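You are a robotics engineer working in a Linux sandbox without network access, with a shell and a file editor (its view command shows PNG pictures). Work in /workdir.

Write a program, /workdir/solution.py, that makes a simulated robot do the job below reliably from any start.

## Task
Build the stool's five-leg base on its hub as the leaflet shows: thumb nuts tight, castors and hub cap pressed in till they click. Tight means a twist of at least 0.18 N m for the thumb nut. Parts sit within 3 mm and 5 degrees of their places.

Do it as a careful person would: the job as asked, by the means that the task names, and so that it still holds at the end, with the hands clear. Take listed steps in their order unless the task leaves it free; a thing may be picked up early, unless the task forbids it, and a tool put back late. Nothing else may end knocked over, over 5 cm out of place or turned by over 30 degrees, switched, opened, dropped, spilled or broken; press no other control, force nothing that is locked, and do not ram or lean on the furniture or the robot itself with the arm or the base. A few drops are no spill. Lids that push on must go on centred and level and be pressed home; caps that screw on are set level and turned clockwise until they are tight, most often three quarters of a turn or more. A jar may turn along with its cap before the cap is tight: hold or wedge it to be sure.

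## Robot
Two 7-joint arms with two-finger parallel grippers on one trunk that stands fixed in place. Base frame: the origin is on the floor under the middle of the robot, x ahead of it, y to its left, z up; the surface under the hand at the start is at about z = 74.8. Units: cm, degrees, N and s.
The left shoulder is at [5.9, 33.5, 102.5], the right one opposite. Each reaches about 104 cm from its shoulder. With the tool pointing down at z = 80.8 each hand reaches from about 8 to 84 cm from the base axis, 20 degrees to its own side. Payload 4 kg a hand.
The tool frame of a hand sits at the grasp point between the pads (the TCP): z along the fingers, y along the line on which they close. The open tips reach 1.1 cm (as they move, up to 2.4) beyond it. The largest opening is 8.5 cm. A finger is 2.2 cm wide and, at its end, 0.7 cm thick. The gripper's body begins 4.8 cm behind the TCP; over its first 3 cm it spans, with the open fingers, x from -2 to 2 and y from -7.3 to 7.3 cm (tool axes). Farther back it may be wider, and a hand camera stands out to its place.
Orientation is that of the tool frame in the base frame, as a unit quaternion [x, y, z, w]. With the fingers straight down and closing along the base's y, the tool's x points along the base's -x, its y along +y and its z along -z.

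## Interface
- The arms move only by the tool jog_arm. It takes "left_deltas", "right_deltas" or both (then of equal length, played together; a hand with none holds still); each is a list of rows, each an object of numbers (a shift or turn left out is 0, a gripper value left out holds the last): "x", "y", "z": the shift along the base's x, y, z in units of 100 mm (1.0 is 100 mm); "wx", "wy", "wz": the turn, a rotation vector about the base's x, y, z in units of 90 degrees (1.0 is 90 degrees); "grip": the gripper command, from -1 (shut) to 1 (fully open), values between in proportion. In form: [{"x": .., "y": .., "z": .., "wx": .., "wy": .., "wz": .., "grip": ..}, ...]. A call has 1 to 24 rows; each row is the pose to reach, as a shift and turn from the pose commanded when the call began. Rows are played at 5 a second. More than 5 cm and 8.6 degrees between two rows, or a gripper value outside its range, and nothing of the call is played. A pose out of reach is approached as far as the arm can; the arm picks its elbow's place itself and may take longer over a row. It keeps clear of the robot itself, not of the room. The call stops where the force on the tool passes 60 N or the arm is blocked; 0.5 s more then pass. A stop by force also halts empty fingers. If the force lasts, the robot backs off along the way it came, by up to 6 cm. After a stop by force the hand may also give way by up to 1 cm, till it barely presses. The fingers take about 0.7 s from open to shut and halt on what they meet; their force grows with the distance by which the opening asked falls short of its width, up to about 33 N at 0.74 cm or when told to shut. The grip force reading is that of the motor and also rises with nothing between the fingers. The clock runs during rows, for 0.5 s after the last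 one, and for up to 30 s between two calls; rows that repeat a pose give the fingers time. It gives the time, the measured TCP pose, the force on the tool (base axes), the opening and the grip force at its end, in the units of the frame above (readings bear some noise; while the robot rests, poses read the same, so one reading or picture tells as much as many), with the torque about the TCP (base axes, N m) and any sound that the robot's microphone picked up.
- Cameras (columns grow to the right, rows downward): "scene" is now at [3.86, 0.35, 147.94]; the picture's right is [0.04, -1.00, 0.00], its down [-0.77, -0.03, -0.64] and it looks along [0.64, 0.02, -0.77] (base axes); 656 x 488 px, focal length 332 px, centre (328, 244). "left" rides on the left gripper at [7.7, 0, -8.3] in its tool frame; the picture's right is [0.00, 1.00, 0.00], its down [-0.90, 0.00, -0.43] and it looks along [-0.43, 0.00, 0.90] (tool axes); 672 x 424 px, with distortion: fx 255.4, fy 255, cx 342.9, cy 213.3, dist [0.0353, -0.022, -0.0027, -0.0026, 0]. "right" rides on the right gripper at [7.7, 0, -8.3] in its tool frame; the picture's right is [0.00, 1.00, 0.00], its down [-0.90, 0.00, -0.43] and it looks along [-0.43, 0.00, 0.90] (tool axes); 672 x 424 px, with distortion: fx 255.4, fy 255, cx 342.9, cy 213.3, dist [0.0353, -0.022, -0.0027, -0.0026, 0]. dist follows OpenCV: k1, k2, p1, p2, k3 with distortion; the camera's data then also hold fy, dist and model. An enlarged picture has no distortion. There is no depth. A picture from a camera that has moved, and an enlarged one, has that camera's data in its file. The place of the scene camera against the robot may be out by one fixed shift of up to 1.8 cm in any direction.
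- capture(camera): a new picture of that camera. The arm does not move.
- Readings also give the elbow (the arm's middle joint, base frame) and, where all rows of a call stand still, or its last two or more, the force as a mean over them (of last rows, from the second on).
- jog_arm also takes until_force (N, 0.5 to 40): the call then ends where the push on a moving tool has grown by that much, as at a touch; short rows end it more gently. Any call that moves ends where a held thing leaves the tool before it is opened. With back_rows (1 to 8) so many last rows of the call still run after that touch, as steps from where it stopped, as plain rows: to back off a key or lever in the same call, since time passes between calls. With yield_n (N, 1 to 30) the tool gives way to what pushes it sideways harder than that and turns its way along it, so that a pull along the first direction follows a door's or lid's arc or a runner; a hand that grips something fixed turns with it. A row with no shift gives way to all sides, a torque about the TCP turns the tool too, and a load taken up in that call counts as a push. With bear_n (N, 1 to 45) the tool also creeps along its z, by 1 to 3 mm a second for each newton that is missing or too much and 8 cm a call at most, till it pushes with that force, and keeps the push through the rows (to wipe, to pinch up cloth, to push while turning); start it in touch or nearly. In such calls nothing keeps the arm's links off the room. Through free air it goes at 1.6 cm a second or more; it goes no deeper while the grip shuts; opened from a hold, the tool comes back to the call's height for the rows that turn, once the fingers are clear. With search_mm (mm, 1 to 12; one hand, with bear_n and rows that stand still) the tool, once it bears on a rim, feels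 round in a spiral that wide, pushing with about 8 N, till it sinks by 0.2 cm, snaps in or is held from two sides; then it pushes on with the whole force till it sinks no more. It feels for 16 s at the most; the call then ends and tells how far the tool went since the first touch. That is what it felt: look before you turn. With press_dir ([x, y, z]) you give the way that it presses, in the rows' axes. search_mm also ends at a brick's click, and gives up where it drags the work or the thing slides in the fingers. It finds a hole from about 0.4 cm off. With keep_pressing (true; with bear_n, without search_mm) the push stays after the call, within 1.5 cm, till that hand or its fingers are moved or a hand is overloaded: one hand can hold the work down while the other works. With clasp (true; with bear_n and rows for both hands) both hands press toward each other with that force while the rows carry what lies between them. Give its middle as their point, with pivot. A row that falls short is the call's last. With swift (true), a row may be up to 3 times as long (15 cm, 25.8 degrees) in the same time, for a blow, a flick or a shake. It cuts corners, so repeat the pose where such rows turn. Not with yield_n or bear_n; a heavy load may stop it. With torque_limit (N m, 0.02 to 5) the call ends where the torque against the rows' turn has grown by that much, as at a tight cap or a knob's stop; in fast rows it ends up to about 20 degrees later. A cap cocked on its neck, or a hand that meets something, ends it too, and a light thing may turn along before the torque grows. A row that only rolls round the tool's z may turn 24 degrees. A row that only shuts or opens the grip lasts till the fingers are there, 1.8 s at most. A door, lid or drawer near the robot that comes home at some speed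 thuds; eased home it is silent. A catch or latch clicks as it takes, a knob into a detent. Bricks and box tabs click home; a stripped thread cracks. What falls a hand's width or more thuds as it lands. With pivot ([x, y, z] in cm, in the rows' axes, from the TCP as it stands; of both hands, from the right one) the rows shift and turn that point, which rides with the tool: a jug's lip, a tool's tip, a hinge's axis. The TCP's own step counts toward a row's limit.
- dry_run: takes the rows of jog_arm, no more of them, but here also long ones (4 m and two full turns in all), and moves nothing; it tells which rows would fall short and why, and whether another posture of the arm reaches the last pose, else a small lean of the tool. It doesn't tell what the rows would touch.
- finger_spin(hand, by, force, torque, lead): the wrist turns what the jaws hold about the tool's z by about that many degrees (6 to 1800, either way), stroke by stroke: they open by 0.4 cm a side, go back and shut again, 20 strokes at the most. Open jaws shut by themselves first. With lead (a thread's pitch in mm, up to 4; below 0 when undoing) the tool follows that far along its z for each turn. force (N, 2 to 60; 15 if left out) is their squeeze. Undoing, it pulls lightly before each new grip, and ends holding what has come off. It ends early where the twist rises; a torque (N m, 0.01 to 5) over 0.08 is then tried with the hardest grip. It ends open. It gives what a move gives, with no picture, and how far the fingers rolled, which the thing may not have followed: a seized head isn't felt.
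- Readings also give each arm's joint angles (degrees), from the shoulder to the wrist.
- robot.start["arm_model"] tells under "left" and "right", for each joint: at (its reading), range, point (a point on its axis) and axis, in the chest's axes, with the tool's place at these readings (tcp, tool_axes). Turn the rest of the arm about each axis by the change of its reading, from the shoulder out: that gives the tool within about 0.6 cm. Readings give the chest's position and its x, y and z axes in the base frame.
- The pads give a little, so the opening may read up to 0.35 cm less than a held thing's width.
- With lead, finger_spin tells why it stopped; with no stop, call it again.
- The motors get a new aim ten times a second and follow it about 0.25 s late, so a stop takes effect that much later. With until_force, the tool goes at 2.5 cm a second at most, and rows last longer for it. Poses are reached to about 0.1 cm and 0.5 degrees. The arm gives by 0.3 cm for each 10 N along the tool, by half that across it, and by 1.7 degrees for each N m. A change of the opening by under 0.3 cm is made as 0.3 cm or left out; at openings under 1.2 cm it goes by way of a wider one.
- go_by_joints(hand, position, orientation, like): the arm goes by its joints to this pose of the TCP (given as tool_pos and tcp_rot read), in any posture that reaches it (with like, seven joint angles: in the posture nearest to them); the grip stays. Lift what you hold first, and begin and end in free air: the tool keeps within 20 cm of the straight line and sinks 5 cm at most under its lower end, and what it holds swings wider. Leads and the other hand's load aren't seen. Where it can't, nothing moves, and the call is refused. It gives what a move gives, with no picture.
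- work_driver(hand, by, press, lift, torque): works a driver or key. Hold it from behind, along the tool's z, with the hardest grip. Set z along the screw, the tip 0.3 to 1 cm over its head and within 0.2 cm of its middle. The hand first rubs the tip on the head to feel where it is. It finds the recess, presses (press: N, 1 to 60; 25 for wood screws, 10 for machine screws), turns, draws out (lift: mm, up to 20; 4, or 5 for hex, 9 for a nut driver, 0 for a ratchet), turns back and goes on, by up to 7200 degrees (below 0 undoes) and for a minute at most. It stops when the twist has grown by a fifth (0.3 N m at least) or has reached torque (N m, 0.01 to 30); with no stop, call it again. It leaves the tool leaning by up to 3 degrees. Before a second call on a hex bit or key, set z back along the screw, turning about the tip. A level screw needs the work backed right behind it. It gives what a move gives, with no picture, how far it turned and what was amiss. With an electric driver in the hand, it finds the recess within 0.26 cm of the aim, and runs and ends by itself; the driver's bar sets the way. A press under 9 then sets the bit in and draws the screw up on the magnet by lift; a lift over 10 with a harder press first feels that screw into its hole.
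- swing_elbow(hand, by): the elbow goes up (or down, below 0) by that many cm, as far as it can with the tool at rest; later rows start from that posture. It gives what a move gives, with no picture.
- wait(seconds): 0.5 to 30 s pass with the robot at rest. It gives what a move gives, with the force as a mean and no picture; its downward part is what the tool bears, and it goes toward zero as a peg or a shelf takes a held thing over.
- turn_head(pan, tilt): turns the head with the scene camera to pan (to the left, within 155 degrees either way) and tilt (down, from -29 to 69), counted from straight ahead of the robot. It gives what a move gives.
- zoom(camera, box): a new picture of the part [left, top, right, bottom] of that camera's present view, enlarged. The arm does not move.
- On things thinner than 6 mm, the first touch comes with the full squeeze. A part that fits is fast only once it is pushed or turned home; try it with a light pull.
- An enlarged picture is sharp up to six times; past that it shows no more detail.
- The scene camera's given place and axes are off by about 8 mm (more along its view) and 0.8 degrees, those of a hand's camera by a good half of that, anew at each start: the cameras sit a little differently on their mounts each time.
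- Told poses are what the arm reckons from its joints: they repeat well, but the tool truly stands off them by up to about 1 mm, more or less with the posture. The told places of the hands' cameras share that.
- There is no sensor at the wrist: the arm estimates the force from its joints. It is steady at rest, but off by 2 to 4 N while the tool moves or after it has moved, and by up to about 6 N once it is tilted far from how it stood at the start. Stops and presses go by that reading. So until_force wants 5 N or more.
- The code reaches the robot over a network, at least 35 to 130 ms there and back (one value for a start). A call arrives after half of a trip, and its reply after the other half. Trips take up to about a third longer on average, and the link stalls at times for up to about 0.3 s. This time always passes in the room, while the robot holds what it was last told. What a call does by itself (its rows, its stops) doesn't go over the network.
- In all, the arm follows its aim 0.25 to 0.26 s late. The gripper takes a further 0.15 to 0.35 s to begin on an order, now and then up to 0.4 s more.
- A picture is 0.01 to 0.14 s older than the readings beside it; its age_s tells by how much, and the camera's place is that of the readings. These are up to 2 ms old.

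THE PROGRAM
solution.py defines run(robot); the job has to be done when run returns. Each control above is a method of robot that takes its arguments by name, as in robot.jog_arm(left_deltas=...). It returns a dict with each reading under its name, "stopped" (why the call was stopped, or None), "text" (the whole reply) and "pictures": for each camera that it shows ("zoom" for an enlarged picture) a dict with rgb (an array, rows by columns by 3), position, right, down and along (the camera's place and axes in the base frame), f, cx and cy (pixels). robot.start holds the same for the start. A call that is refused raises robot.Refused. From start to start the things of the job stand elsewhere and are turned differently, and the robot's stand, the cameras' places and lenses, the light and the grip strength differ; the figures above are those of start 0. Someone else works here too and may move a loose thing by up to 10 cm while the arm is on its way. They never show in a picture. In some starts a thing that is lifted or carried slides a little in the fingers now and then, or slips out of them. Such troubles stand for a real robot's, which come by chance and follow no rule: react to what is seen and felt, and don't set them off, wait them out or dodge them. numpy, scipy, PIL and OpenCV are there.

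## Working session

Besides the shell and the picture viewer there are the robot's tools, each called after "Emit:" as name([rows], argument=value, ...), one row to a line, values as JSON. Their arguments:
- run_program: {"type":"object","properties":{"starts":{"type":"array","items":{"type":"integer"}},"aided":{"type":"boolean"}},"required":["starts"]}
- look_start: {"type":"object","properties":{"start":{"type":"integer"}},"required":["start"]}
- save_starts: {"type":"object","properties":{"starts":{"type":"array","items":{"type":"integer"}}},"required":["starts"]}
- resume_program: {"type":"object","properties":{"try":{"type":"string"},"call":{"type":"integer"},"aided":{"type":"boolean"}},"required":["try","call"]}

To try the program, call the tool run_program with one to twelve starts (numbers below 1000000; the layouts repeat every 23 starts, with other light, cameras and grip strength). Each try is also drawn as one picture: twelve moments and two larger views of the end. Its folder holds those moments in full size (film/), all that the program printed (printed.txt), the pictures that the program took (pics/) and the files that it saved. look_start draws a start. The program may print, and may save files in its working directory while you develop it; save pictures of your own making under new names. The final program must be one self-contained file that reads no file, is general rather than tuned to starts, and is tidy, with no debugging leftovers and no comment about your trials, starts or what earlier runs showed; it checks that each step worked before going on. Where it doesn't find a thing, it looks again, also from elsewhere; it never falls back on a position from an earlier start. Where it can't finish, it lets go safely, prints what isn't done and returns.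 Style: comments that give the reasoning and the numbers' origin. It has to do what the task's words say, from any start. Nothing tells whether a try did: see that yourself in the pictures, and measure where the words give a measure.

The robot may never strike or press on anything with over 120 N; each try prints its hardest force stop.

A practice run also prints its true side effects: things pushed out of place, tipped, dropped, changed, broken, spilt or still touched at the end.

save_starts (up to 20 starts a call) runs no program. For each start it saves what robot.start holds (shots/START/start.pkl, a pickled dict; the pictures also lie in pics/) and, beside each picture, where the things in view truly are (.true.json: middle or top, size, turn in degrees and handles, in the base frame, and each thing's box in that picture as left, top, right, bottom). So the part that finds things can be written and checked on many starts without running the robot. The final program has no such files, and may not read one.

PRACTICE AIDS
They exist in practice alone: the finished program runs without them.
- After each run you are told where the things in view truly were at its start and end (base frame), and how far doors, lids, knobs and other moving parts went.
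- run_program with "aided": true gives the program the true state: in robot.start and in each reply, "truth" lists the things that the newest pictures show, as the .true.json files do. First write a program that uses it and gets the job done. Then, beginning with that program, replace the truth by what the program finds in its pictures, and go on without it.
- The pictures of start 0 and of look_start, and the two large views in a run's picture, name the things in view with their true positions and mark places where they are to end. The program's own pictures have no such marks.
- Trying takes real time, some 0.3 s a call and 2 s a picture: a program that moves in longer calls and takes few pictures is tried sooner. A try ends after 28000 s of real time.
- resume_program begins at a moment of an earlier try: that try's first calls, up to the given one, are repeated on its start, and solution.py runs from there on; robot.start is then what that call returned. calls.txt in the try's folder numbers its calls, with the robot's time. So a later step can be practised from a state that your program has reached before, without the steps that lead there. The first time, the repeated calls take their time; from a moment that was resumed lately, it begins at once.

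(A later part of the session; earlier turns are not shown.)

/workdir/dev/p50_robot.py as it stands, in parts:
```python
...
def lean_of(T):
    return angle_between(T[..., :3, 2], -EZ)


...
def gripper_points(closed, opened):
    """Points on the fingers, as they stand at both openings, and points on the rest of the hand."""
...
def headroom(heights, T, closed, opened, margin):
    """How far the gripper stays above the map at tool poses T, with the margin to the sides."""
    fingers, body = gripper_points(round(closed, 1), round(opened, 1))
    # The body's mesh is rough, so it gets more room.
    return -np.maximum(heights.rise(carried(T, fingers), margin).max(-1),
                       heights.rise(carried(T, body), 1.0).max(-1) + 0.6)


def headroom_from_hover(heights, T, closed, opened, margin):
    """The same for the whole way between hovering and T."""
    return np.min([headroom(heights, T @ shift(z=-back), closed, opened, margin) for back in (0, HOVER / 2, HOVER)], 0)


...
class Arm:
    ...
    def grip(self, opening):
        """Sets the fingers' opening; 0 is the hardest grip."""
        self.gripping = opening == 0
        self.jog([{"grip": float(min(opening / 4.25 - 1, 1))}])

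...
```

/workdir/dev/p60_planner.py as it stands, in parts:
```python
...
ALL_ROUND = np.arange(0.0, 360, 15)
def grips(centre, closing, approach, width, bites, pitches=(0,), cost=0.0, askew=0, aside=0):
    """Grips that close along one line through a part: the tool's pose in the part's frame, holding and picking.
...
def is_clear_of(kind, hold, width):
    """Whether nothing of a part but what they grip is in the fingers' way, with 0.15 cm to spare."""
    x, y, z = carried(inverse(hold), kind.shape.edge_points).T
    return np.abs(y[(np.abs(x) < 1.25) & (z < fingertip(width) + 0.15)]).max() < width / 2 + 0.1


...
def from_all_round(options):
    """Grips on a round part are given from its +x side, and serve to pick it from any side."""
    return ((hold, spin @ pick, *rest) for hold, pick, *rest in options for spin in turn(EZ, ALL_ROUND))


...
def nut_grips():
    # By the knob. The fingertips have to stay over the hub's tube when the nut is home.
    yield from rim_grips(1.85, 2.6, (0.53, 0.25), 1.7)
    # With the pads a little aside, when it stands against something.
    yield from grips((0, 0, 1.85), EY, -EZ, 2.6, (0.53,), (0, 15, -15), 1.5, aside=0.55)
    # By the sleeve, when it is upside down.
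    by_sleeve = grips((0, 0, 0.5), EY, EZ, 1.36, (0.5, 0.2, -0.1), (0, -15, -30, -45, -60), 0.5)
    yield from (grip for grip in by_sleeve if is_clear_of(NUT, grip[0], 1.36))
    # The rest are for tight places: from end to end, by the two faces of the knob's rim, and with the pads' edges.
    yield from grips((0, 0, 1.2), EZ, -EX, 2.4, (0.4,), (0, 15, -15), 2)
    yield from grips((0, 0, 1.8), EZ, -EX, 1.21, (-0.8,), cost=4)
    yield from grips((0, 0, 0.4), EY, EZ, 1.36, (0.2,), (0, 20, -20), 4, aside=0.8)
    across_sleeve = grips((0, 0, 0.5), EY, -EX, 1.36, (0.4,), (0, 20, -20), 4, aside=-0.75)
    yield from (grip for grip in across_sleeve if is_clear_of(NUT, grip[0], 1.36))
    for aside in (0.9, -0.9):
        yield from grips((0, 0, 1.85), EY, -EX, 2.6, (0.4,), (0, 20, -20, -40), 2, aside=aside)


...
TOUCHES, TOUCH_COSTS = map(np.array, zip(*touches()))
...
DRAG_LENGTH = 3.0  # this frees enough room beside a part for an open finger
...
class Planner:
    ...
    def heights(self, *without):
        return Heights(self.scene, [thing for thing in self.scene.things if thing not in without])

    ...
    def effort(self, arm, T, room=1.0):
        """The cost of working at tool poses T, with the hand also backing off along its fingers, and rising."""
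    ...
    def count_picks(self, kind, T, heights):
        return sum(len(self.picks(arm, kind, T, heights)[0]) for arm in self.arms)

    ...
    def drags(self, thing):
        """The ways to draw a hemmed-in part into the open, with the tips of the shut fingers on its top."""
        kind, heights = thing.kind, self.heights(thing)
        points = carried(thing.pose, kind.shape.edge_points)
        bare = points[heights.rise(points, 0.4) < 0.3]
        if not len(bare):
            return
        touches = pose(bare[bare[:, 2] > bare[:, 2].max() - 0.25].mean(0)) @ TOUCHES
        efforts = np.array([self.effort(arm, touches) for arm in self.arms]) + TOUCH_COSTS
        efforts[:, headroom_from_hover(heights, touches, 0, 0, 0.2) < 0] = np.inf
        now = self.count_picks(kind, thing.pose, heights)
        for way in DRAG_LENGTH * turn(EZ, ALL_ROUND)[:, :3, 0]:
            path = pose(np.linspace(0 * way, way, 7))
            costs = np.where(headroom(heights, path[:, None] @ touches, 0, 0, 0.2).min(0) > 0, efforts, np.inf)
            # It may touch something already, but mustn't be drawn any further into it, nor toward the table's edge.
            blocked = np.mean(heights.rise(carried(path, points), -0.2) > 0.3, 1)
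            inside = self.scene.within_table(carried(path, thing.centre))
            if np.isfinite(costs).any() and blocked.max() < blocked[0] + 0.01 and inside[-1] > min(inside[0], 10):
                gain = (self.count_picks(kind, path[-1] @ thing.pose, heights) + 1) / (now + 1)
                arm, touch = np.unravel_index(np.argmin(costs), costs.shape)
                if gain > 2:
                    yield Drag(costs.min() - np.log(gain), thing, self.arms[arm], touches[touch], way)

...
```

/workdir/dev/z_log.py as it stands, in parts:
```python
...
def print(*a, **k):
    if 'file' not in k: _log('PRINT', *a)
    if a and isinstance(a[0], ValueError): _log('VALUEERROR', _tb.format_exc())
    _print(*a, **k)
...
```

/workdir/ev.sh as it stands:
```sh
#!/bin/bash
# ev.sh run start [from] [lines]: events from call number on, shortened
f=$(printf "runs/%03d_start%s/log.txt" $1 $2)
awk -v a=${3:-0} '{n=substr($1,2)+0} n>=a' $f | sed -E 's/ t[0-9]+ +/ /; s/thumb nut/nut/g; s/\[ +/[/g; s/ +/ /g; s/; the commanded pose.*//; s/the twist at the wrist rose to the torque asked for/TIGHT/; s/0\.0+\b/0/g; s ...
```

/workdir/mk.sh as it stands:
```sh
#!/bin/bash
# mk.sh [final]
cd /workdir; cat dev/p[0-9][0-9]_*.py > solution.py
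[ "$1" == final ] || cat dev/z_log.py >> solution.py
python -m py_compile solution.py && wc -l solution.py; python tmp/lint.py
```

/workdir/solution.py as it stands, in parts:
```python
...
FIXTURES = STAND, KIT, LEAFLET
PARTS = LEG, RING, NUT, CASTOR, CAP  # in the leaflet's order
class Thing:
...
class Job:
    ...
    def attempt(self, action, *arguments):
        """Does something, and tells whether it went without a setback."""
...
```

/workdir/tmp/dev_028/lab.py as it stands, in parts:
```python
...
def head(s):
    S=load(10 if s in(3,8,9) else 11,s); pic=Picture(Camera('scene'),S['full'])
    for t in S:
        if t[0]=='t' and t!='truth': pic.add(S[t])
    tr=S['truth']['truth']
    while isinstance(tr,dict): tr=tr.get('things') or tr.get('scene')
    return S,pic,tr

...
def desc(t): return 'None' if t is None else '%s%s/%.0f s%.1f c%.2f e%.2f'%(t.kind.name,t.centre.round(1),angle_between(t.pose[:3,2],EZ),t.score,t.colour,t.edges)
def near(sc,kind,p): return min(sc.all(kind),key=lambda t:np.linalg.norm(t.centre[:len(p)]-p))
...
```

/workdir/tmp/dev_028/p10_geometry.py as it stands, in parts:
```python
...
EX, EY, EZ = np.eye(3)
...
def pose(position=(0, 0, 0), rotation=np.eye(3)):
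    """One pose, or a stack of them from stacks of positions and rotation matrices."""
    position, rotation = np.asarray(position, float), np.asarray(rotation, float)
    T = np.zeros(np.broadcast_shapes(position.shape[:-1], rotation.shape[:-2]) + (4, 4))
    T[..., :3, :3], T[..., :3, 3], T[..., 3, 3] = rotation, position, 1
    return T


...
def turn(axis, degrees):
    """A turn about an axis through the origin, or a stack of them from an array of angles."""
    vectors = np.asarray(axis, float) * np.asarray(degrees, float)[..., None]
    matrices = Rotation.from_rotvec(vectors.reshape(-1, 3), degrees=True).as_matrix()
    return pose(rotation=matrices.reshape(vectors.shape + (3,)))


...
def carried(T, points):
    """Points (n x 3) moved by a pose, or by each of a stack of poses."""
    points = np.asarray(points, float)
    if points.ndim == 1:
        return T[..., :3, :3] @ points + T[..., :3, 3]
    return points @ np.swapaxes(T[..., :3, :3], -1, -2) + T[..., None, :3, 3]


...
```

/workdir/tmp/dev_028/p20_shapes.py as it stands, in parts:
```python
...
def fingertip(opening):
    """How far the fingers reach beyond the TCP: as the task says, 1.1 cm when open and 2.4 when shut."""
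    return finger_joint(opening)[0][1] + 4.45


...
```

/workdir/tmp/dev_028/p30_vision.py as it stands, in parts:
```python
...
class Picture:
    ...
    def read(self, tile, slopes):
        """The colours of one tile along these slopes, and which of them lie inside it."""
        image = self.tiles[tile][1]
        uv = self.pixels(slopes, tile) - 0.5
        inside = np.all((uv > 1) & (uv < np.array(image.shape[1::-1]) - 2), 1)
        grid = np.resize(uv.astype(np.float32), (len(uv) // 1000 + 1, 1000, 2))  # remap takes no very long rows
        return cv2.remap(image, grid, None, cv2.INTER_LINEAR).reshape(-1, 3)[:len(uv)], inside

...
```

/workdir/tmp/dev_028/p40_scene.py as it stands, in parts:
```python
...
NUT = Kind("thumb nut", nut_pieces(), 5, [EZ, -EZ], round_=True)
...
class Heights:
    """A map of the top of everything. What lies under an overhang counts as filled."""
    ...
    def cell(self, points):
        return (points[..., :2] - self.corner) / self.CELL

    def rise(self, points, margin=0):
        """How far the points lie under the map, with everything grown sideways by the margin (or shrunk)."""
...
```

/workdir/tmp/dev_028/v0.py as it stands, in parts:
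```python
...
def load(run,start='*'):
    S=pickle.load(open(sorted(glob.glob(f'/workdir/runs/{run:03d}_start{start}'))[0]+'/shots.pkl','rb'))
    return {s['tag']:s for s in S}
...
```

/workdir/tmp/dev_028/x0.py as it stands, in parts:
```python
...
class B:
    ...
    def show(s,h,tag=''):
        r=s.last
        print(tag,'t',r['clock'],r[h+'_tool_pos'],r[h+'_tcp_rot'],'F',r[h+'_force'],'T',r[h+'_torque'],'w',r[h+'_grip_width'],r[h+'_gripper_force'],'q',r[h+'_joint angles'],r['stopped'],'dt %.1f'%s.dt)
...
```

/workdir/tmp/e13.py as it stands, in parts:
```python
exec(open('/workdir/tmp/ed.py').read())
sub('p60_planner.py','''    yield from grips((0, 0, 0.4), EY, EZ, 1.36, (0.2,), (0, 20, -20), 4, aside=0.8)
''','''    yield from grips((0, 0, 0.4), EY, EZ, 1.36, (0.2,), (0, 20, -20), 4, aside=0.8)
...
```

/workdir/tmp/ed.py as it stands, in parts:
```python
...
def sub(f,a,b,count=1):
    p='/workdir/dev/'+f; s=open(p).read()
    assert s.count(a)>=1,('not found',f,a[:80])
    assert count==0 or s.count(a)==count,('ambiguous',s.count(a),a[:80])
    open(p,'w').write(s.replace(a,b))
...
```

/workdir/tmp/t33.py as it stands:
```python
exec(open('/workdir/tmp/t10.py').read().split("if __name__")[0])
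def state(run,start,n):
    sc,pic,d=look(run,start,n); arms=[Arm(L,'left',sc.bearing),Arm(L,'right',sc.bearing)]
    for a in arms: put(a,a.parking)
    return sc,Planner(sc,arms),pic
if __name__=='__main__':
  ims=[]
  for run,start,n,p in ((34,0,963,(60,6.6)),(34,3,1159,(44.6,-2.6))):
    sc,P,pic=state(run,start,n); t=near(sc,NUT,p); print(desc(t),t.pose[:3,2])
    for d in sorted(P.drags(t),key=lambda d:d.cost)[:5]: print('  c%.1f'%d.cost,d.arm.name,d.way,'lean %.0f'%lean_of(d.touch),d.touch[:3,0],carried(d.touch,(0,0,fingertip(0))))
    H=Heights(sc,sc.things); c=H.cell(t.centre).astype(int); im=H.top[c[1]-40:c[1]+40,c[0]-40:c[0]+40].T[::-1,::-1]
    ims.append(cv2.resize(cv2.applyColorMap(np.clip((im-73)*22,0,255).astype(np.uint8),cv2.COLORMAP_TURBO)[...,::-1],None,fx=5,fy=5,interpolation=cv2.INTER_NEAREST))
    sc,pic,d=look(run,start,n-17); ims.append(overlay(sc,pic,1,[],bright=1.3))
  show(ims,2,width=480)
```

```bash
cd /workdir; cat > tmp/t35.py <<'EOF'
exec(open('/workdir/tmp/t33.py').read().split("if __name__=='__main__':\n  ims")[0])
for aside in (.75,-.75):
  G=list(grips((0, 0, 0.5), EY, -EX, 1.36, (0.4,), (0, 20, -20), 4, aside=aside))
  for g in G[::2]: print(aside,is_clear_of(NUT,g[0],1.36),g[0][:3,2].round(2),carried(g[0],(0,0,fingertip(1.36))).round(2))
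ims=[]
for run,start,n,p in ((34,0,963,(60,6.6)),(34,3,1159,(44.6,-2.6))):
    sc,P,pic=state(run,start,n); t=near(sc,NUT,p); print(desc(t),t.pose[:3,2])
    H=P.heights(t)
    for aside in (.75,-.75,1,-1,1.3,-1.3):
      G=[g for g in from_all_round(grips((0, 0, 0.5), EY, -EX, 1.36, (0.4,.2), (0, 20, -20,40,-40), 4, aside=aside)) if is_clear_of(NUT,g[0],1.36)]
      if not G: continue
      at=t.pose@np.array([g[1] for g in G]); ok=lean_of(at)<60
      at=at[ok]
      f,b=gripper_points(1.4,2.0)
      hf=-H.rise(carried(at,f),0).max(-1); hb=-H.rise(carried(at,b),1.).max(-1)-.6
      k=np.argmax(np.minimum(hf,hb)); print(aside,len(at),'best',hf[k].round(2),hb[k].round(2),'lean',lean_of(at[k]).round(),'max f',hf.max().round(2))
    c=H.cell(t.centre).astype(int); im=H.top[c[1]-25:c[1]+25,c[0]-25:c[0]+25].T[::-1,::-1]
    ims.append(cv2.resize(cv2.applyColorMap(np.clip((im-73)*22,0,255).astype(np.uint8),cv2.COLORMAP_TURBO)[...,::-1],None,fx=8,fy=8,interpolation=cv2.INTER_NEAREST))
    H=Heights(sc,sc.things); im=H.top[c[1]-25:c[1]+25,c[0]-25:c[0]+25].T[::-1,::-1]
    ims.append(cv2.resize(cv2.applyColorMap(np.clip((im-73)*22,0,255).astype(np.uint8),cv2.COLORMAP_TURBO)[...,::-1],None,fx=8,fy=8,interpolation=cv2.INTER_NEAREST))
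show(ims,2,width=400)
EOF
python tmp/t35.py; grep -n "class Heights" -A75 dev/p40_scene.py
```

```text
0.75 False [-1.  0.  0.] [-0.4   0.    1.25]
0.75 False [-0.94  0.    0.34] [-0.12  0.    1.34]
0.75 False [-0.94  0.   -0.34] [-0.63  0.    1.07]
-0.75 True [-1.  0.  0.] [-0.4   0.   -0.25]
-0.75 True [-0.94  0.    0.34] [-0.63  0.   -0.07]
-0.75 False [-0.94  0.   -0.34] [-0.12  0.   -0.34]
thumb nut[60.2  6.6 76.4]/63 s0.0 c0.00 e0.86 [-0.03 -0.89  0.45]
-0.75 52 best -0.29 3.95 lean 27.0 max f -0.29
-1 88 best 0.09 3.16 lean 12.0 max f 0.09
-1.3 88 best 0.24 3.22 lean 8.0 max f 0.24
thumb nut[44.6 -2.6 76.4]/64 s0.0 c0.00 e0.80 [-0.47  0.77  0.44]
-0.75 56 best -0.36 6.03 lean 28.0 max f -0.36
-1 88 best -0.23 2.05 lean 22.0 max f -0.23
-1.3 88 best 0.17 3.92 lean 10.0 max f 0.17
94:class Heights:
95-    """A map of the top of everything. What lies under an overhang counts as filled."""
96-
97-    CELL, CELLS = 0.2, 750  # enough for the table, however it is turned
98-
99-    def __init__(self, scene, things):
100-        self.scene, self.things, self.table_height = scene, things, scene.table_height
101-        self.corner = scene.table.mean(0) - self.CELL * self.CELLS / 2
102-        self.top = np.full((self.CELLS, self.CELLS), scene.table_height, np.float32)
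103-        # The wall is right behind the table.
104-        axes = turn(EZ, scene.facing)[:2, :2]
105-        wall = np.array([(0, -300), (300, -300), (300, 300), (0, 300)]) + ((scene.table @ axes[:, 0]).max(), 0)
106-        cv2.fillConvexPoly(self.top, self.cell(wall @ axes.T).astype(np.int32), 200)
107-        quads = np.concatenate([carried(t.pose, t.kind.shape.quads[t.kind.shape.normals @ t.pose[2, :3] > 0.01])
108-                                for t in things] + [np.zeros((0, 4, 3))])
109-        # The upward faces are painted from the lowest to the highest, and then the rail's holes are sunk.
110-        heights, corners = quads[..., 2].max(1), np.round(16 * self.cell(quads)).astype(np.int32)
111-        for k in np.argsort(heights):
112-            cv2.fillConvexPoly(self.top, corners[k], float(heights[k]), shift=4)
113-        for kit in (thing for thing in things if thing.kind is KIT):
114-            for hole in (kit.pose @ RAIL_HOLES)[:, :3, 3]:
115-                cv2.circle(self.top, np.round(self.cell(hole)).astype(int).tolist(), 3, hole[2] - STEM_LENGTH, -1)
116-        self.grown = {0: self.top}
117-
118-    @functools.cached_property
119-    def unsteady(self):
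120-        """The same map with only what a touch would move: loose things, and castors, which swivel in their seats."""
121-        return Heights(self.scene, [thing for thing in self.things if not thing.fixed or thing.kind is CASTOR])
122-
123-    def cell(self, points):
124-        return (points[..., :2] - self.corner) / self.CELL
125-
126-    def rise(self, points, margin=0):
127-        """How far the points lie under the map, with everything grown sideways by the margin (or shrunk)."""
128-        if margin not in self.grown:
129-            size = 2 * round(abs(margin) / self.CELL) + 1
130-            disc = cv2.getStructuringElement(cv2.MORPH_ELLIPSE, (size, size))
131-            self.grown[margin] = (cv2.dilate if margin > 0 else cv2.erode)(self.top, disc)
132-        x, y = np.moveaxis((self.cell(points) + 0.5).astype(int), -1, 0)
133-        return self.grown[margin][y.clip(0, self.CELLS - 1), x.clip(0, self.CELLS - 1)] - points[..., 2]
134-
135-
136-class Scene:
137-    def __init__(self, bearing):
138-        self.bearing = bearing  # the heading from the robot to the work
139-        # The task's figure for the height, and the area in reach, serve till the table has been seen.
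140-        self.table_height = 74.5
141-        self.table = np.array([(30, -55), (85, -55), (85, 55), (30, 55)]) @ turn(EZ, bearing)[:2, :2].T
142-        self.things = []
143-        self.ground = Heights(self, [])  # what loose things can lie on
144-
145-    @property
146-    def facing(self):
147-        """The heading from the table's front edge to its back."""
148-        return self.bearing + wrapped(heading(self.table[1] - self.table[0]) - self.bearing, 90)
149-
150-    @property
151-    def middle(self):
152-        return np.array([*self.table.mean(0), self.table_height])
153-
154-    @property
155-    def stand(self):
156-        return self.all(STAND)[0]
157-
158-    @property
159-    def hub(self):
160-        """The middle of the hub's disc."""
161-        return self.stand.pose[:3, 3]
162-
163-    def all(self, kind):
164-        return [thing for thing in self.things if thing.kind is kind]
165-
166-    def loose(self, kind=None):
167-        return [thing for thing in self.things if not thing.fixed and kind in (None, thing.kind)]
168-
169-    def within_table(self, points):
```

View /workdir/tmp/a.png

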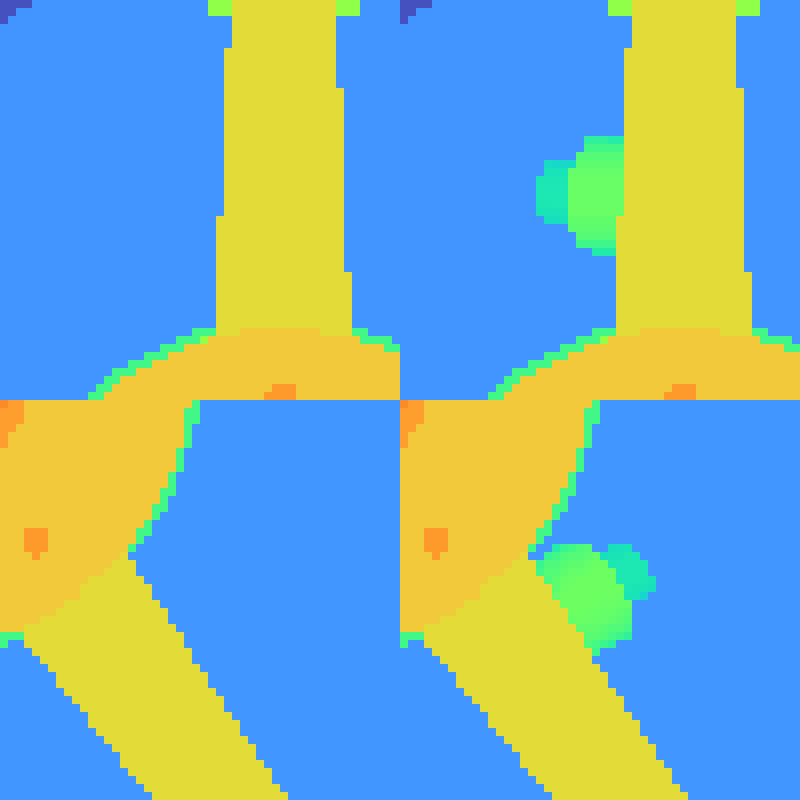

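```bash
cd /workdir; cat > tmp/t36.py <<'EOF'
exec(open('/workdir/tmp/t33.py').read().split("if __name__=='__main__':\n  ims")[0])
for run,start,n,p in ((34,0,963,(60,6.6)),(34,3,1159,(44.6,-2.6))):
    sc,P,pic=state(run,start,n); thing=t=near(sc,NUT,p); print(desc(t),t.pose[:3,2]); self=P
    kind, heights = thing.kind, self.heights(thing)
    points = carried(thing.pose, kind.shape.edge_points)
    for mg in (.4,.8,1.2):
        bare = points[heights.rise(points, mg) < 0.3]
        top=bare[bare[:, 2] > bare[:, 2].max() - 0.25].mean(0); print(mg,'top',top,'max',points[:,2].max(),'table',sc.table_height)
        touches = pose(top) @ TOUCHES
        efforts = np.array([self.effort(arm, touches) for arm in self.arms]) + TOUCH_COSTS
        hr=headroom_from_hover(heights, touches, 0, 0, 0.2); print('finite',np.isfinite(efforts).sum(),'room',(hr>=0).sum(),hr.max())
        efforts[:, hr < 0] = np.inf
        now = self.count_picks(kind, thing.pose, heights)
        for way in DRAG_LENGTH * turn(EZ, ALL_ROUND[::2])[:, :3, 0]:
            path = pose(np.linspace(0 * way, way, 7))
            costs = np.where(headroom(heights, path[:, None] @ touches, 0, 0, 0.2).min(0) > 0, efforts, np.inf)
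            blocked = np.mean(heights.rise(carried(path, points), -0.2) > 0.3, 1)
            if np.isfinite(costs).any(): print('  ',way.round(1),costs.min().round(1),blocked.round(2),self.count_picks(kind, path[-1] @ thing.pose, heights))
EOF
python tmp/t36.py; grep -n "def finger_pieces" -A22 dev/p20_shapes.py
```

```text
thumb nut[60.2  6.6 76.4]/63 s0.0 c0.00 e0.86 [-0.03 -0.89  0.45]
0.4 top [60.27  6.58 77.76] max 78.0765264814291 table 74.02704648267664
finite 307 room 0 -2.074617717195082
0.8 top [60.24  6.94 77.61] max 78.0765264814291 table 74.02704648267664
finite 308 room 10 1.9141714163123282
   [3. 0. 0.] 1.4 [0.17 0.17 0.15 0.15 0.15 0.14 0.13] 0
   [2.6 1.5 0. ] 1.4 [0.17 0.11 0.05 0.   0.   0.   0.  ] 25
   [1.5 2.6 0. ] 1.4 [0.17 0.07 0.   0.   0.   0.   0.  ] 64
   [0. 3. 0.] 1.4 [0.17 0.06 0.   0.   0.   0.   0.  ] 45
   [-1.5  2.6  0. ] 1.4 [0.17 0.07 0.01 0.   0.   0.   0.  ] 15
   [-2.6  1.5  0. ] 3.4 [0.17 0.11 0.07 0.04 0.   0.   0.03] 2
1.2 top [60.37  7.13 77.48] max 78.0765264814291 table 74.02704648267664
finite 309 room 16 1.784942088068604
   [3. 0. 0.] 1.4 [0.17 0.17 0.15 0.15 0.15 0.14 0.13] 0
   [2.6 1.5 0. ] 1.4 [0.17 0.11 0.05 0.   0.   0.   0.  ] 25
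   [1.5 2.6 0. ] 1.4 [0.17 0.07 0.   0.   0.   0.   0.  ] 64
   [0. 3. 0.] 1.4 [0.17 0.06 0.   0.   0.   0.   0.  ] 45
   [-1.5  2.6  0. ] 1.4 [0.17 0.07 0.01 0.   0.   0.   0.  ] 15
   [-2.6  1.5  0. ] 1.4 [0.17 0.11 0.07 0.04 0.   0.   0.03] 2
thumb nut[44.6 -2.6 76.4]/64 s0.0 c0.00 e0.80 [-0.47  0.77  0.44]
0.4 top [44.47 -2.22 77.98] max 78.09930160308902 table 74.0299327795937
finite 363 room 0 -1.873858887376116
0.8 top [44.71 -2.61 77.77] max 78.09930160308902 table 74.0299327795937
finite 363 room 14 2.0735134413534695
   [-2.6 -1.5  0. ] 3.4 [0.1  0.12 0.12 0.12 0.14 0.14 0.14] 0
   [-1.5 -2.6  0. ] 1.4 [0.1  0.06 0.03 0.   0.   0.   0.  ] 37
   [-0. -3.  0.] 1.4 [0.1  0.04 0.   0.   0.   0.   0.  ] 41
   [ 1.5 -2.6  0. ] 1.4 [0.1  0.02 0.   0.   0.   0.   0.  ] 31
   [ 2.6 -1.5  0. ] 1.4 [0.1  0.03 0.   0.   0.   0.   0.  ] 8
1.2 top [44.85 -2.98 77.53] max 78.09930160308902 table 74.0299327795937
finite 362 room 24 1.8380068838364423
   [3. 0. 0.] 3.4 [0.1  0.06 0.06 0.11 0.16 0.2  0.23] 0
   [-2.6 -1.5  0. ] 1.4 [0.1  0.12 0.12 0.12 0.14 0.14 0.14] 0
   [-1.5 -2.6  0. ] 1.4 [0.1  0.06 0.03 0.   0.   0.   0.  ] 37
   [-0. -3.  0.] 1.4 [0.1  0.04 0.   0.   0.   0.   0.  ] 41
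   [ 1.5 -2.6  0. ] 1.4 [0.1  0.02 0.   0.   0.   0.   0.  ] 31
   [ 2.6 -1.5  0. ] 1.4 [0.1  0.03 0.   0.   0.   0.   0.  ] 8
112:def finger_pieces(opening):
113-    """Both fingers with their links, drawn in the plane in which they swing, and the palm between them."""
114-    joint, angle = finger_joint(opening)
115-    pad, tip = opening / 2, fingertip(opening)
116-    outer = joint + (1.79, -0.65)
117-    knuckle = np.array([3.06, -8.37]) + 3.17 * np.array([np.sin(angle + 0.99), np.cos(angle + 0.99)])
118-
119-    def link(a, b, half):
120-        along = unit(b - a) * half
121-        across = np.array([-along[1], along[0]])
122-        return [a - along - across, b + along - across, b + along + across, a - along + across]
123-
124-    plates = [([(pad, tip - 3.75), (pad + 0.75, tip - 3.75), (pad + 0.75, tip), (pad, tip)], 1.1),
125-              ([joint + (-0.6, -0.5), outer + (0.5, -0.5), outer + (0.5, 0.5), (pad + 1.5, tip - 2.3),
126-                (pad + 0.75, tip - 1.7), (pad + 0.2, tip - 3.75)], 1.35),
127-              (link(np.array([1.27, -7.72]), joint, 0.55), 1.95),
128-              (link(knuckle, outer, 0.55), 1.35), (link(np.array([3.06, -8.37]), knuckle, 0.6), 1.35)]
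129-    plane = pose(rotation=np.array([EY, EZ, EX]).T)
130-    return [prism(outline, -half, half, GRIPPER, turn(EZ, side) @ plane)
131-            for outline, half in plates for side in (0, 180)] + [block((-2, 2), (-3, 3), (-6.2, -4.8), GRIPPER)]
132-
133-
134-def body_pieces():
```

```bash
cd /workdir; cat tmp/t32.py; cat > tmp/e14.py <<'EOF'
exec(open('/workdir/tmp/ed.py').read())
sub('p60_planner.py','''    across_sleeve = grips((0, 0, 0.5), EY, -EX, 1.36, (0.4,), (0, 20, -20), 4, aside=-0.75)
    yield from (grip for grip in across_sleeve if is_clear_of(NUT, grip[0], 1.36))
''','')
sub('p60_planner.py','''        bare = points[heights.rise(points, 0.4) < 0.3]
        if not len(bare):
            return
        touches = pose(bare[bare[:, 2] > bare[:, 2].max() - 0.25].mean(0)) @ TOUCHES
        efforts = np.array([self.effort(arm, touches) for arm in self.arms]) + TOUCH_COSTS
''','''        # Its very top holds best, but beside something tall there may only be room for the tips farther out.
        for room in (0.4, 1.0, 1.6):
            bare = points[heights.rise(points, room) < 0.3]
            if len(bare):
                yield from self.drags_by(thing, bare[bare[:, 2] > bare[:, 2].max() - 0.25].mean(0), heights, 3 * room)

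    def drags_by(self, thing, point, heights, price):
        """The drags with the fingertips on this point, after which there are far more ways to take the part."""
        kind, touches = thing.kind, pose(point) @ TOUCHES
        points = carried(thing.pose, kind.shape.edge_points)
        efforts = np.array([self.effort(arm, touches) for arm in self.arms]) + TOUCH_COSTS + price
''')
sub('p60_planner.py','''        kind, heights = thing.kind, self.heights(thing)
        points = carried(thing.pose, kind.shape.edge_points)
        # Its very''','''        heights, points = self.heights(thing), carried(thing.pose, thing.kind.shape.edge_points)
        # Its very''')
EOF
python tmp/e14.py; ./mk.sh; time python tmp/t33.py
```

```text
exec(open('/workdir/tmp/t30.py').read().split("if __name__=='__main__' and len(sys.argv)>3")[0])
kind=KN[sys.argv[1]]
def two(s):
    sc,P,t=case(s,kind); m=solve(P,t); t0=time.time(); d=cheapest(P.drags(t)); dt=time.time()-t0
    then=None
    if d and not m: t.pose=pose(d.way)@t.pose; then=solve(P,t) is not None
    return '%3d up %s move %s  drag %s %.0fs'%(s,t.pose[2,:3].round(1),m and 'c%.0f w%.1f+%.1f lean %.0f'%(m.cost,m.width,m.spare,lean_of(m.pick)),d and 'c%.1f lean %.0f %s then %s'%(d.cost,lean_of(d.touch),d.way.round(1),then),dt)
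from multiprocessing import Pool
for l in Pool(2).imap(two,map(int,sys.argv[2:])): print(l)
2592 solution.py
unused local self lying
unused local self lift
unused local self lower
unused local self drive_home
unused local self let_go
unused local self attempt
thumb nut[60.2  6.6 76.4]/63 s0.0 c0.00 e0.86 [-0.03 -0.89  0.45]
  c0.2 left [1.5 2.6 0. ] lean 0 [-0. -1. -0.] [60.32  7.76 77.5 ]
  c0.3 left [2.12 2.12 0.  ] lean 0 [-0. -1. -0.] [60.32  7.76 77.5 ]
  c0.4 left [0.78 2.9  0.  ] lean 0 [-0. -1. -0.] [60.32  7.76 77.5 ]
  c0.6 left [0. 3. 0.] lean 0 [-0. -1. -0.] [60.32  7.76 77.5 ]
  c0.6 left [1.5 2.6 0. ] lean 0 [-0. -1. -0.] [60.25  7.81 76.4 ]
thumb nut[44.6 -2.6 76.4]/64 s0.0 c0.00 e0.80 [-0.47  0.77  0.44]
  c0.5 left [ 0.78 -2.9   0.  ] lean 0 [ 0.26 -0.97 -0.  ] [45.01 -3.51 77.63]
  c0.7 left [-0. -3.  0.] lean 0 [ 0.26 -0.97 -0.  ] [45.01 -3.51 77.63]
  c0.7 left [-0.78 -2.9   0.  ] lean 0 [ 0.26 -0.97 -0.  ] [45.01 -3.51 77.63]
  c0.8 left [-1.5 -2.6  0. ] lean 0 [ 0.26 -0.97 -0.  ] [45.01 -3.51 77.63]
  c0.9 left [ 1.5 -2.6  0. ] lean 0 [ 0.26 -0.97 -0.  ] [45.01 -3.51 77.63]
real	0m20.088s
user	0m18.037s
sys	0m0.785s
```

```bash
cd /workdir; sed -i 's/for room in (0.4, 1.0, 1.6):/for room in (0.4, 1.0):/' dev/p60_planner.py; cat dev/z_log.py; echo ------; cat tmp/h1.py; echo -----; cat tmp/h2.py; ls runs | tail -8; ls runs/*034* | head; ./ev.sh 34 0 940 30 200
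```

```text
# ======================= development logging (not part of the solution) =======================
import pickle as _pk, time as _tm, traceback as _tb, sys as _sys
np.set_printoptions(precision=2, suppress=True, linewidth=200)
_LOG = open('log.txt', 'w', buffering=1); _CALLS = open('calls.log', 'w', buffering=1)
_D = dict(n=0, job=None, truth=None, t0=_tm.time(), clock=0)
def _log(*a): print('#%d t%.0f' % (_D['n'], _D['clock']), *a, file=_LOG)
_print = print
def print(*a, **k):
    if 'file' not in k: _log('PRINT', *a)
    if a and isinstance(a[0], ValueError): _log('VALUEERROR', _tb.format_exc())
    _print(*a, **k)
def _wrap(cls, name, before=None, after=None):
    f = getattr(cls, name)
    def g(self, *a, **k):
        c = before(self, *a, **k) if before else None
        r = f(self, *a, **k)
        if after: after(self, r, c, *a, **k)
        return r
    setattr(cls, name, g)
def _after_call(self, r, c, control, **k):
    _D['n'] += 1; _D['clock'] = r.get('clock', _D['clock'])
    if r.get('truth'): _D['truth'] = r['truth']
    h = k.get('hand') or next((x[:-7] for x in k if x.endswith('_deltas')), None)
    opt = {a: b for a, b in k.items() if not a.endswith('_deltas') and a not in ('hand', 'box')}
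    rows = k.get(str(h) + '_deltas')
    s = '%d t%.0f %s %s %s %s' % (_D['n'], _D['clock'], control, h or '', len(rows) if rows else '', opt or '')
    if rows and 'grip' in rows[0]: s += ' grip %.1f' % ((rows[0]['grip'] + 1) * 4.25)
    if h and h + '_tool_pos' in r: s += ' p%s F%s T%s w%s q%s' % (r[h + '_tool_pos'], r[h + '_force'], r[h + '_torque'], r[h + '_grip_width'], np.round(r[h + '_joint angles']).astype(int).tolist())
    ex = {a: b for a, b in r.items() if not a.startswith(('left_', 'right_', 'chest', 'head', 'stopped')) and 'allow' not in a and a not in ('text', 'pictures', 'clock', 'truth')}
    print(s, r.get('stopped') or '', ex or '', file=_CALLS)
    if r.get('heard'): _log('   heard', r['heard'])
    if any('short' in a for a in r): _log('   short', [b for a, b in r.items() if 'short' in a][0][-170:])
    if r.get('stopped') and 'until_force' not in k and control != 'finger_spin': _log('   stopped', r['stopped'][:150], {a: b for a, b in ex.items() if 'went' in a})
    if control == 'finger_spin': _log('   spin', r.get('fingers rolled'), r.get('stopped'))
_wrap(Link, 'call', after=_after_call)
def _state():
    j = _D['job']
    return dict(things=[(t.kind.name, t.pose.copy(), t.fixed, t.trust) for t in j.scene.things], table=j.scene.table, h=j.scene.table_height, bearing=j.scene.bearing)
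def _after_pic(self, p, c, camera, boxes, **known):
    tiles = [dict(s, rgb=cv2.imencode('.png', s['rgb'])[1]) for s, _ in p.tiles]
    arm = next((a for a in _D['job'].arms if a.name == camera.name), None)
    p.tag = _D['n']
    _pk.dump(dict(_state(), tiles=tiles, cam=camera.name, mount=camera.mount, offset=known.get('offset', np.zeros(3)).copy(), tool=arm and arm.tool, opening=arm and arm.opening, hold=arm and arm.hold, truth=_D['truth']), open('look%04d.pkl' % _D['n'], 'wb'))
_wrap(Link, 'picture', after=_after_pic)
def _desc(t): return '%s%s/%.0f e%.2f' % (t.kind.name, t.centre.round(1), angle_between(t.pose[:3, 2], EZ), t.trust)
def _mv(m): return '%s %s -> %s%s c%.1f w%.1f+%.1f lean %.0f/%.0f' % (m.arm.name, _desc(m.thing), m.spot.base.kind.name if m.spot.base else 'free', m.spot.pose[:3, 3].round(0), m.cost, m.width, m.spare, lean_of(m.pick), lean_of(m.spot.pose @ m.hold))
_wrap(Job, '__init__', after=lambda s, r, c, robot: _D.update(job=s))
_wrap(Job, 'inspect', before=lambda s, m: _log('inspect', _mv(m)))
_wrap(Job, 'transfer', before=lambda s, m: _log('TRANSFER', _mv(m)))
_wrap(Job, 'look_everywhere', before=lambda s: _log('look everywhere; missing', [k.name for k in s.scene.missing(PARTS)]))
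_wrap(Job, 'take', after=lambda s, r, c, m: None if r and abs(m.arm.opening - m.width) < .2 else _log('   take', r, m.arm.opening))
_wrap(Job, 'calibrate', after=lambda s, r, c, arm, first: _log('calibrated', arm.name, step_of(arm.camera.mount), arm.offset, step_of(s.scene.all(STAND)[0].pose)))
_wrap(Job, 'read_table', after=lambda s, r, c, p: _log('table', len(s.scene.things), [_desc(t) for t in s.scene.things if t.edges < .4 or t.kind in FIXTURES]))
def _tr(kind, T):
    names = {LEG: 'stool leg', RING: 'clamp ring', NUT: 'thumb nut', CASTOR: 'stool castor', CAP: 'hub cap'}
    c = carried(T, {LEG: (6.25, 0, 1.2), CASTOR: (0, 0, -1.4), NUT: (0, 0, 1.2), RING: (0, 0, .6), CAP: (0, 0, .9)}[kind])
    L = [t for t in _D['truth'] or [] if t['name'] == names[kind]]
    if not L: return ''
    t = min(L, key=lambda t: np.linalg.norm(c - t['centre']))
    return 'true%s/%s' % ((np.array(t['centre']) - c).round(2), t['tilt'])
def _after_sight(s, r, hold, arm, thing, spot):
    _log('   in hand', step_of(inverse(arm.hold) @ hold), 'goal', (r - spot.pose)[:3, 3], _tr(thing.kind, thing.pose))
_wrap(Job, 'sight_in', before=lambda s, arm, thing, spot: arm.hold, after=_after_sight)
_wrap(Job, 'lower', after=lambda s, r, c, arm, kind, goal, spot: _log('   lower', r, step_of(inverse(goal) @ arm.tool @ inverse(arm.hold)), 'F', arm.reading('force')))
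_wrap(Planner, 'refuge', after=lambda s, r, c, m: _log('   refuge', r and r.pose[:3, 3], r and r.pose[2, :3], r and lean_of(r.pose @ m.arm.hold)))
def _after_sits(s, r, c, p, thing, goal, length, degrees):
    T = fit(s.scene, [p], thing, goal, leeway((0.2, 0.2, 0.3), 3), (0.6, 0.4, 0.25, 0.15, 0.1))
    _log('   sits' if degrees < 12 else '   between', r, 'e%.2f' % np.divide(*edge_evidence(s.scene, p, thing, T)), carried(T - goal, thing.kind.shape.middle), '%.1f' % turned_apart(thing.kind, T, goal), _tr(thing.kind, goal))
    if r and degrees < 12: _D['idle'] = 0
_wrap(Job, 'lift', after=lambda s, r, c, arm, h: r or _log('   lift stuck', arm.reading('force')))
_wrap(Job, 'sits_at', after=_after_sits)
_wrap(Scene, 'cross_check', after=lambda s, r, c, pics, t: _log('   cross', len(pics), _desc(s.things[-1]), s.things[-1].pose[2, :3], _tr(t.kind, s.things[-1].pose)))
_wrap(Job, 'review', before=lambda s: _log('review'))
_wrap(Job, 'study', before=lambda s, arm, t: _log('   study', _desc(t)))
class _Abort(Exception): pass
def _before_step(s):
    _D['idle'] = _D.get('idle', -20) + 1
    if _D["idle"] > 45: raise _Abort()
_wrap(Job, 'step', before=_before_step)
def _before_refresh(s, p, c, r): return [(t.kind, t.pose.copy(), t.centre) for t in s.loose()], _tm.process_time()
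def _after_refresh(s, r, c, p, centre, radius):
    old, t0 = c; out = []
    for t in s.loose():
        d = [np.linalg.norm(t.centre - x) for k, T, x in old if k is t.kind]
        if (not d or min(d) > .6) and len(old) > 0: out.append('new ' + _desc(t))
    for k, T, x in old:
        if not any(np.linalg.norm(t.centre - x) < .6 for t in s.loose(k)): out.append('gone %s%s' % (k.name, x.round(1)))
    if out or _tm.process_time() - t0 > 8: _log('   refresh %.0fs' % (_tm.process_time() - t0), '; '.join(out))
_wrap(Scene, 'refresh', before=_before_refresh, after=_after_refresh)
_run = run
def run(robot):
    try: _run(robot)
    except _Abort: _log('ABORT')
    except BaseException:
        _log('CRASH', _tb.format_exc()); raise
    finally: _log('end real %.0f s, %d MB' % (_tm.time() - _D['t0'], __import__('resource').getrusage(0).ru_maxrss / 1024))
_wrap(Job, 'drag_out', before=lambda s, d: _log('DRAG', d.arm.name, _desc(d.thing), d.way, 'c%.1f lean %.0f' % (d.cost, lean_of(d.touch)), d.touch[:3, 3], _tr(d.thing.kind, d.thing.pose)))
------

def _harness(robot):
    job = Job(robot); job.attempt(job.get_ready, job.scene.bearing); P = job.planner
    rng = np.random.default_rng(1)
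    for kind in (NUT, CASTOR, CAP, LEG, NUT, CAP, NUT, CASTOR):
        things = [t for t in job.scene.loose(kind) if not P.hole_of(t) and np.linalg.norm(t.centre[:2]) < 75]
        if not things: continue
        thing = things[rng.integers(len(things))]
        job.study(job.arm_for(thing.centre), thing); thing = job.found_again(thing)
        T0 = thing.pose.copy()
        P.count_picks = lambda k, T, h: 0 if np.allclose(T, T0) else 10 + rng.integers(5)
        want = rng.choice([15, 15, 30]); P.effort = lambda arm, T, room=1.0: Planner.effort(P, arm, T) + 50 * (abs(lean_of(T) - want) > 1)
        d = cheapest(P.drags(thing))
        if not d: _log('no drag', _desc(thing)); continue
        c0 = thing.centre
        job.drag_out(d); job.study(d.arm, thing); t = job.found_again(thing)
        _log('RESULT', kind.name, 'asked', d.way, 'went', t and t.centre - c0, 'up', T0[2, :3], t and t.pose[2, :3])
_run = _harness
-----

_deliver = Job.deliver; _rng = None; _drops = collections.Counter()
def _dropping(self, move, spot):
    global _rng
    _rng = _rng or np.random.default_rng(int(abs(self.scene.hub[0]) * 1000) + SEED)
    arm, thing, kind = move.arm, move.thing, move.thing.kind
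    quota = {LEG: 1, NUT: 5, CASTOR: 4, CAP: 2}.get(kind, 0)
    legs = [t for t in self.scene.all(LEG) if t.fixed]
    if not (is_seat(spot) and len(legs) >= 3 and _drops[kind] < quota and _rng.random() < .7): return _deliver(self, move, spot)
    heights = self.planner.heights(thing); load = carried(inverse(arm.hold), kind.shape.edge_points[::5])
    for k in range(200):
        leg = legs[_rng.integers(len(legs))]; r = {CASTOR: 2.6, NUT: 1.4, CAP: 2.4, LEG: 1.6}[kind]
        at = carried(leg.pose, (_rng.uniform(1.8 + r * .7, 5 + r), _rng.choice([-1, 1]) * (1.2 + r + _rng.uniform(0, .6)), 0))
        T = spot.pose.copy(); T[:2, 3] += (at - carried(T, kind.shape.middle))[:2]
        T = T @ arm.hold
        T = shift(z=max(.4 - headroom(heights, T, move.width, move.width + 1.5, .4), heights.rise(carried(T, load), .3).max() + .4)) @ T
        if np.isfinite(self.planner.effort(arm, T[None])[0]): break
    else: return _deliver(self, move, spot)
    _drops[kind] += 1
    arm.travel(shift(z=2) @ T, heights, load); arm.move(T); arm.grip(move.width + 1.5)
    _log('INJECT', kind.name, at)
    raise Setback('a part was let go for practice')
Job.deliver = _dropping
032_start0
032_start3
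033_start0
033_start3
034_start0
034_start3
034_start5
034_start9
runs/034_start0:
calls.log
calls.txt
film
film.png
log.txt
look0014.pkl
look0019.pkl
look0023.pkl
look0027.pkl
#940 sits True e0.79 [0.03 -0.02 0.05] 0.8 true[0.06 0.08 -0.01]/0
#940 study nut[60.2 6.5 76.4]/61 e0.82
#952 cross 2 nut[60.2 6.6 76.4]/63 e0.86 [-0.88 -0.17 0.45] true[0.11 0.13 -0.06]/64
#952 PRINT there is no way to go on with the nut
#953 look everywhere; missing ['nut']
#963 table 19 ['hub[51.5 4.4 77.8]/0 e0.25', 'kit[51.4 -28.5 75.6]/0 e0.37', 'leaflet[86.5 4.3 87.3]/0 e0.47', 'nut[60.2 6.6 76.4]/63 e0.86']
#1061 PRINT there is no way to go on with the nut
#1062 look everywhere; missing ['nut']
#1070 table 19 ['hub[51.5 4.4 77.8]/0 e0.25', 'kit[51.4 -28.5 75.6]/0 e0.37', 'leaflet[86.5 4.3 87.3]/0 e0.47', 'nut[60.2 6.6 76.4]/63 e0.86']
#1169 PRINT there is no way to go on with the nut
#1170 look everywhere; missing ['nut']
#1178 table 19 ['hub[51.5 4.4 77.8]/0 e0.25', 'kit[51.4 -28.5 75.6]/0 e0.37', 'leaflet[86.5 4.3 87.3]/0 e0.47', 'nut[60.2 6.6 76.4]/63 e0.86']
#1278 PRINT there is no way to go on with the nut
#1279 look everywhere; missing ['nut']
#1288 table 19 ['hub[51.5 4.4 77.8]/0 e0.25', 'kit[51.4 -28.5 75.6]/0 e0.37', 'leaflet[86.5 4.3 87.3]/0 e0.47', 'nut[60.3 6.6 76.4]/63 e0.86']
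#1388 PRINT there is no way to go on with the nut
#1389 look everywhere; missing ['nut']
#1397 table 19 ['hub[51.5 4.4 77.8]/0 e0.25', 'kit[51.4 -28.5 75.6]/0 e0.37', 'leaflet[86.5 4.3 87.3]/0 e0.47', 'nut[60.3 6.6 76.4]/63 e0.86']
#1497 PRINT there is no way to go on with the nut
#1498 look everywhere; missing ['nut']
#1507 table 19 ['hub[51.5 4.4 77.8]/0 e0.25', 'kit[51.4 -28.5 75.6]/0 e0.37', 'leaflet[86.5 4.3 87.3]/0 e0.47', 'nut[60.3 6.6 76.4]/63 e0.86']
#1608 PRINT there is no way to go on with the nut
#1609 look everywhere; missing ['nut']
#1617 table 19 ['hub[51.5 4.4 77.8]/0 e0.25', 'kit[51.4 -28.5 75.6]/0 e0.37', 'leaflet[86.5 4.3 87.3]/0 e0.47', 'nut[60.3 6.6 76.4]/63 e0.86']
#1714 PRINT there is no way to go on with the nut
#1715 look everywhere; missing ['nut']
#1723 table 19 ['hub[51.5 4.4 77.8]/0 e0.25', 'kit[51.4 -28.5 75.6]/0 e0.37', 'leaflet[86.5 4.3 87.3]/0 e0.47', 'nut[60.3 6.5 76.4]/63 e0.86']
#1822 PRINT there is no way to go on with the nut
#1823 look everywhere; missing ['nut']
#1832 table 19 ['hub[51.5 4.4 77.8]/0 e0.25', 'kit[51.4 -28.5 75.6]/0 e0.37', 'leaflet[86.5 4.3 87.3]/0 e0.47', 'nut[60.3 6.6 76.4]/63 e0.86']
```

```bash
cd /workdir; cat > tmp/mkres.py <<'EOF'
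# mkres.py run start call steps : DEV build that goes on from the state at that call
import sys,glob,pickle,numpy as np,subprocess
run,start,n,steps=map(int,sys.argv[1:5]); d='/workdir/runs/%03d_start%d/'%(run,start)
mounts,offs={}, {}
for f in sorted(glob.glob(d+'look*.pkl')):
    if int(f[-8:-4])>n: break
    s=pickle.load(open(f,'rb')); mounts[s['cam']]=s['mount'].tolist(); offs[s['cam']]=s['offset'].tolist()
subprocess.run(['/workdir/mk.sh'])
open('/workdir/solution.py','a').write(f'''
def _harness(robot):
    robot.start["head pan, tilt"] = [{s['bearing']}, 50]
    job = Job(robot); sc = job.scene; K = {{k.name: k for k in (*PARTS, *FIXTURES)}}
    sc.table, sc.table_height = np.array({s['table'].tolist()}), {float(s['h'])}
    for n, T, fixed, trust in {[(n,T.tolist(),bool(f),float(t)) for n,T,f,t in s['things']]}:
        t = Thing(K[n], np.array(T)); t.fixed, t.trust = fixed, trust; sc.things.append(t)
    M, O = {mounts}, {offs}
    job.head.mount = np.array(M['scene'])
    for a in job.arms: a.camera.mount, a.offset = np.array(M[a.name]), np.array(O[a.name])
    job.sought = len(sc.things); n0 = sum(t.fixed for t in sc.things)
    for i in range({steps}):
        if sum(t.fixed for t in sc.things) > n0: break
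        if not job.attempt(job.step): job.attempt(job.let_go_safely)
    job.attempt(job.let_go_safely)
_run = _harness
''')
EOF
python tmp/mkres.py 34 0 952 14; sed -n 948,956p runs/034_start0/calls.txt | cut -c1-150; sed -n 950,954p runs/034_start0/calls.log | cut -c1-150; ./ev.sh 34 3 1100 14 160; grep -n "ground" dev/p*.py
```

```text
2592 solution.py
unused local self lying
unused local self lift
unused local self lower
unused local self drive_home
unused local self let_go
unused local self attempt
948 2193.0 s jog_arm
949 2197.2 s jog_arm
950 2201.3 s jog_arm
951 2201.3 s capture
952 2201.4 s zoom
953 2204.9 s jog_arm
954 2209.2 s jog_arm
955 2213.6 s jog_arm
956 2214.4 s swing_elbow
950 t2201 jog_arm left 18  p[56.35, 4.02, 85.91] F[-0.3, -0.9, -3.3] T[0.4, -0.48, 0.01] w3.76 q[25, 49, -28, 77, 46, 66, 113]  
951 t2201 capture   {'camera': 'left'}  {'taken': ''}
952 t2201 zoom   {'camera': 'left'}  {'4.37 times; it has an f, cx and cy of its own': ''}
953 t2205 jog_arm left 2  p[56.38, 4.11, 88.12] F[-1.8, -1.1, -1.9] T[0.33, -0.43, -0.16] w3.76 q[25, 47, -29, 76, 45, 69, 114]  
954 t2209 jog_arm left 19  p[50.69, 44.05, 94.09] F[-0.5, -0.4, -1.4] T[0.2, -0.23, -0.08] w3.76 q[-21, 22, -15, 101, 14, 51, 85]  
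#1102 in hand [-0.04 0.01 -0.03 -0.02 -0.04 -0.04] goal [0 0 0.] true[-0.06 0.04 -0.05]/1
#1105 lower True [0.09 -0.01 0.03 -0.16 -0.4 -0.01] F [-2.2, 0.6, 3.1]
#1109 inspect right nut[42.6 23.2 75.2]/0 e0.73 -> hub[46. 8. 80.] c0.4 w2.6+2.0 lean 0/0
#1115 TRANSFER right nut[42.6 23.2 75.2]/0 e0.79 -> hub[46. 8. 80.] c-1.1 w2.6+2.0 lean 0/0
#1116 short row 11 (row 11: joint 7 at its end (1 is at the shoulder); short by 0.5 cm and 57.0 degrees; another posture of the arm reaches the last pose)
#1117 TRANSFER right nut[42.6 23.2 75.2]/0 e0.79 -> hub[46. 8. 80.] c-1.1 w2.6+2.0 lean 0/0
#1123 between True e0.82 [-0.02 0.01 0.03] 0.5 true[-0.14 0.11 -0.03]/0
#1128 in hand [-0.01 0.04 -0.09 -0.04 -0.32 0 ] goal [-0.02 0 0 ] true[-0.06 0.11 0 ]/0
#1131 lower True [-0.06 0.01 0.61 -0.08 -0.3 0.14] F [-1.0, 1.5, -0.9]
#1132 spin 1010 None
#1133 spin 720 None
#1134 spin 450 TIGHT
#1137 sits True e0.80 [0.03 0 0.02] 0.2 true[-0.06 0.08 -0.03]/0
#1137 study nut[44.6 -2.6 76.4]/64 e0.90
dev/p40_scene.py:143:        self.ground = Heights(self, [])  # what loose things can lie on
dev/p40_scene.py:258:        clear = self.ground.rise(points[::2] + moves[:, None], -shrink).max(1) < 0.03
dev/p40_scene.py:344:            if kinds[0] in PARTS and not (thing and thing.edges > SURE) and self.ground.rise(higher, 3) > -4.5:
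dev/p40_scene.py:445:        self.ground = Heights(self, [thing for thing in self.things if thing.fixed])
```

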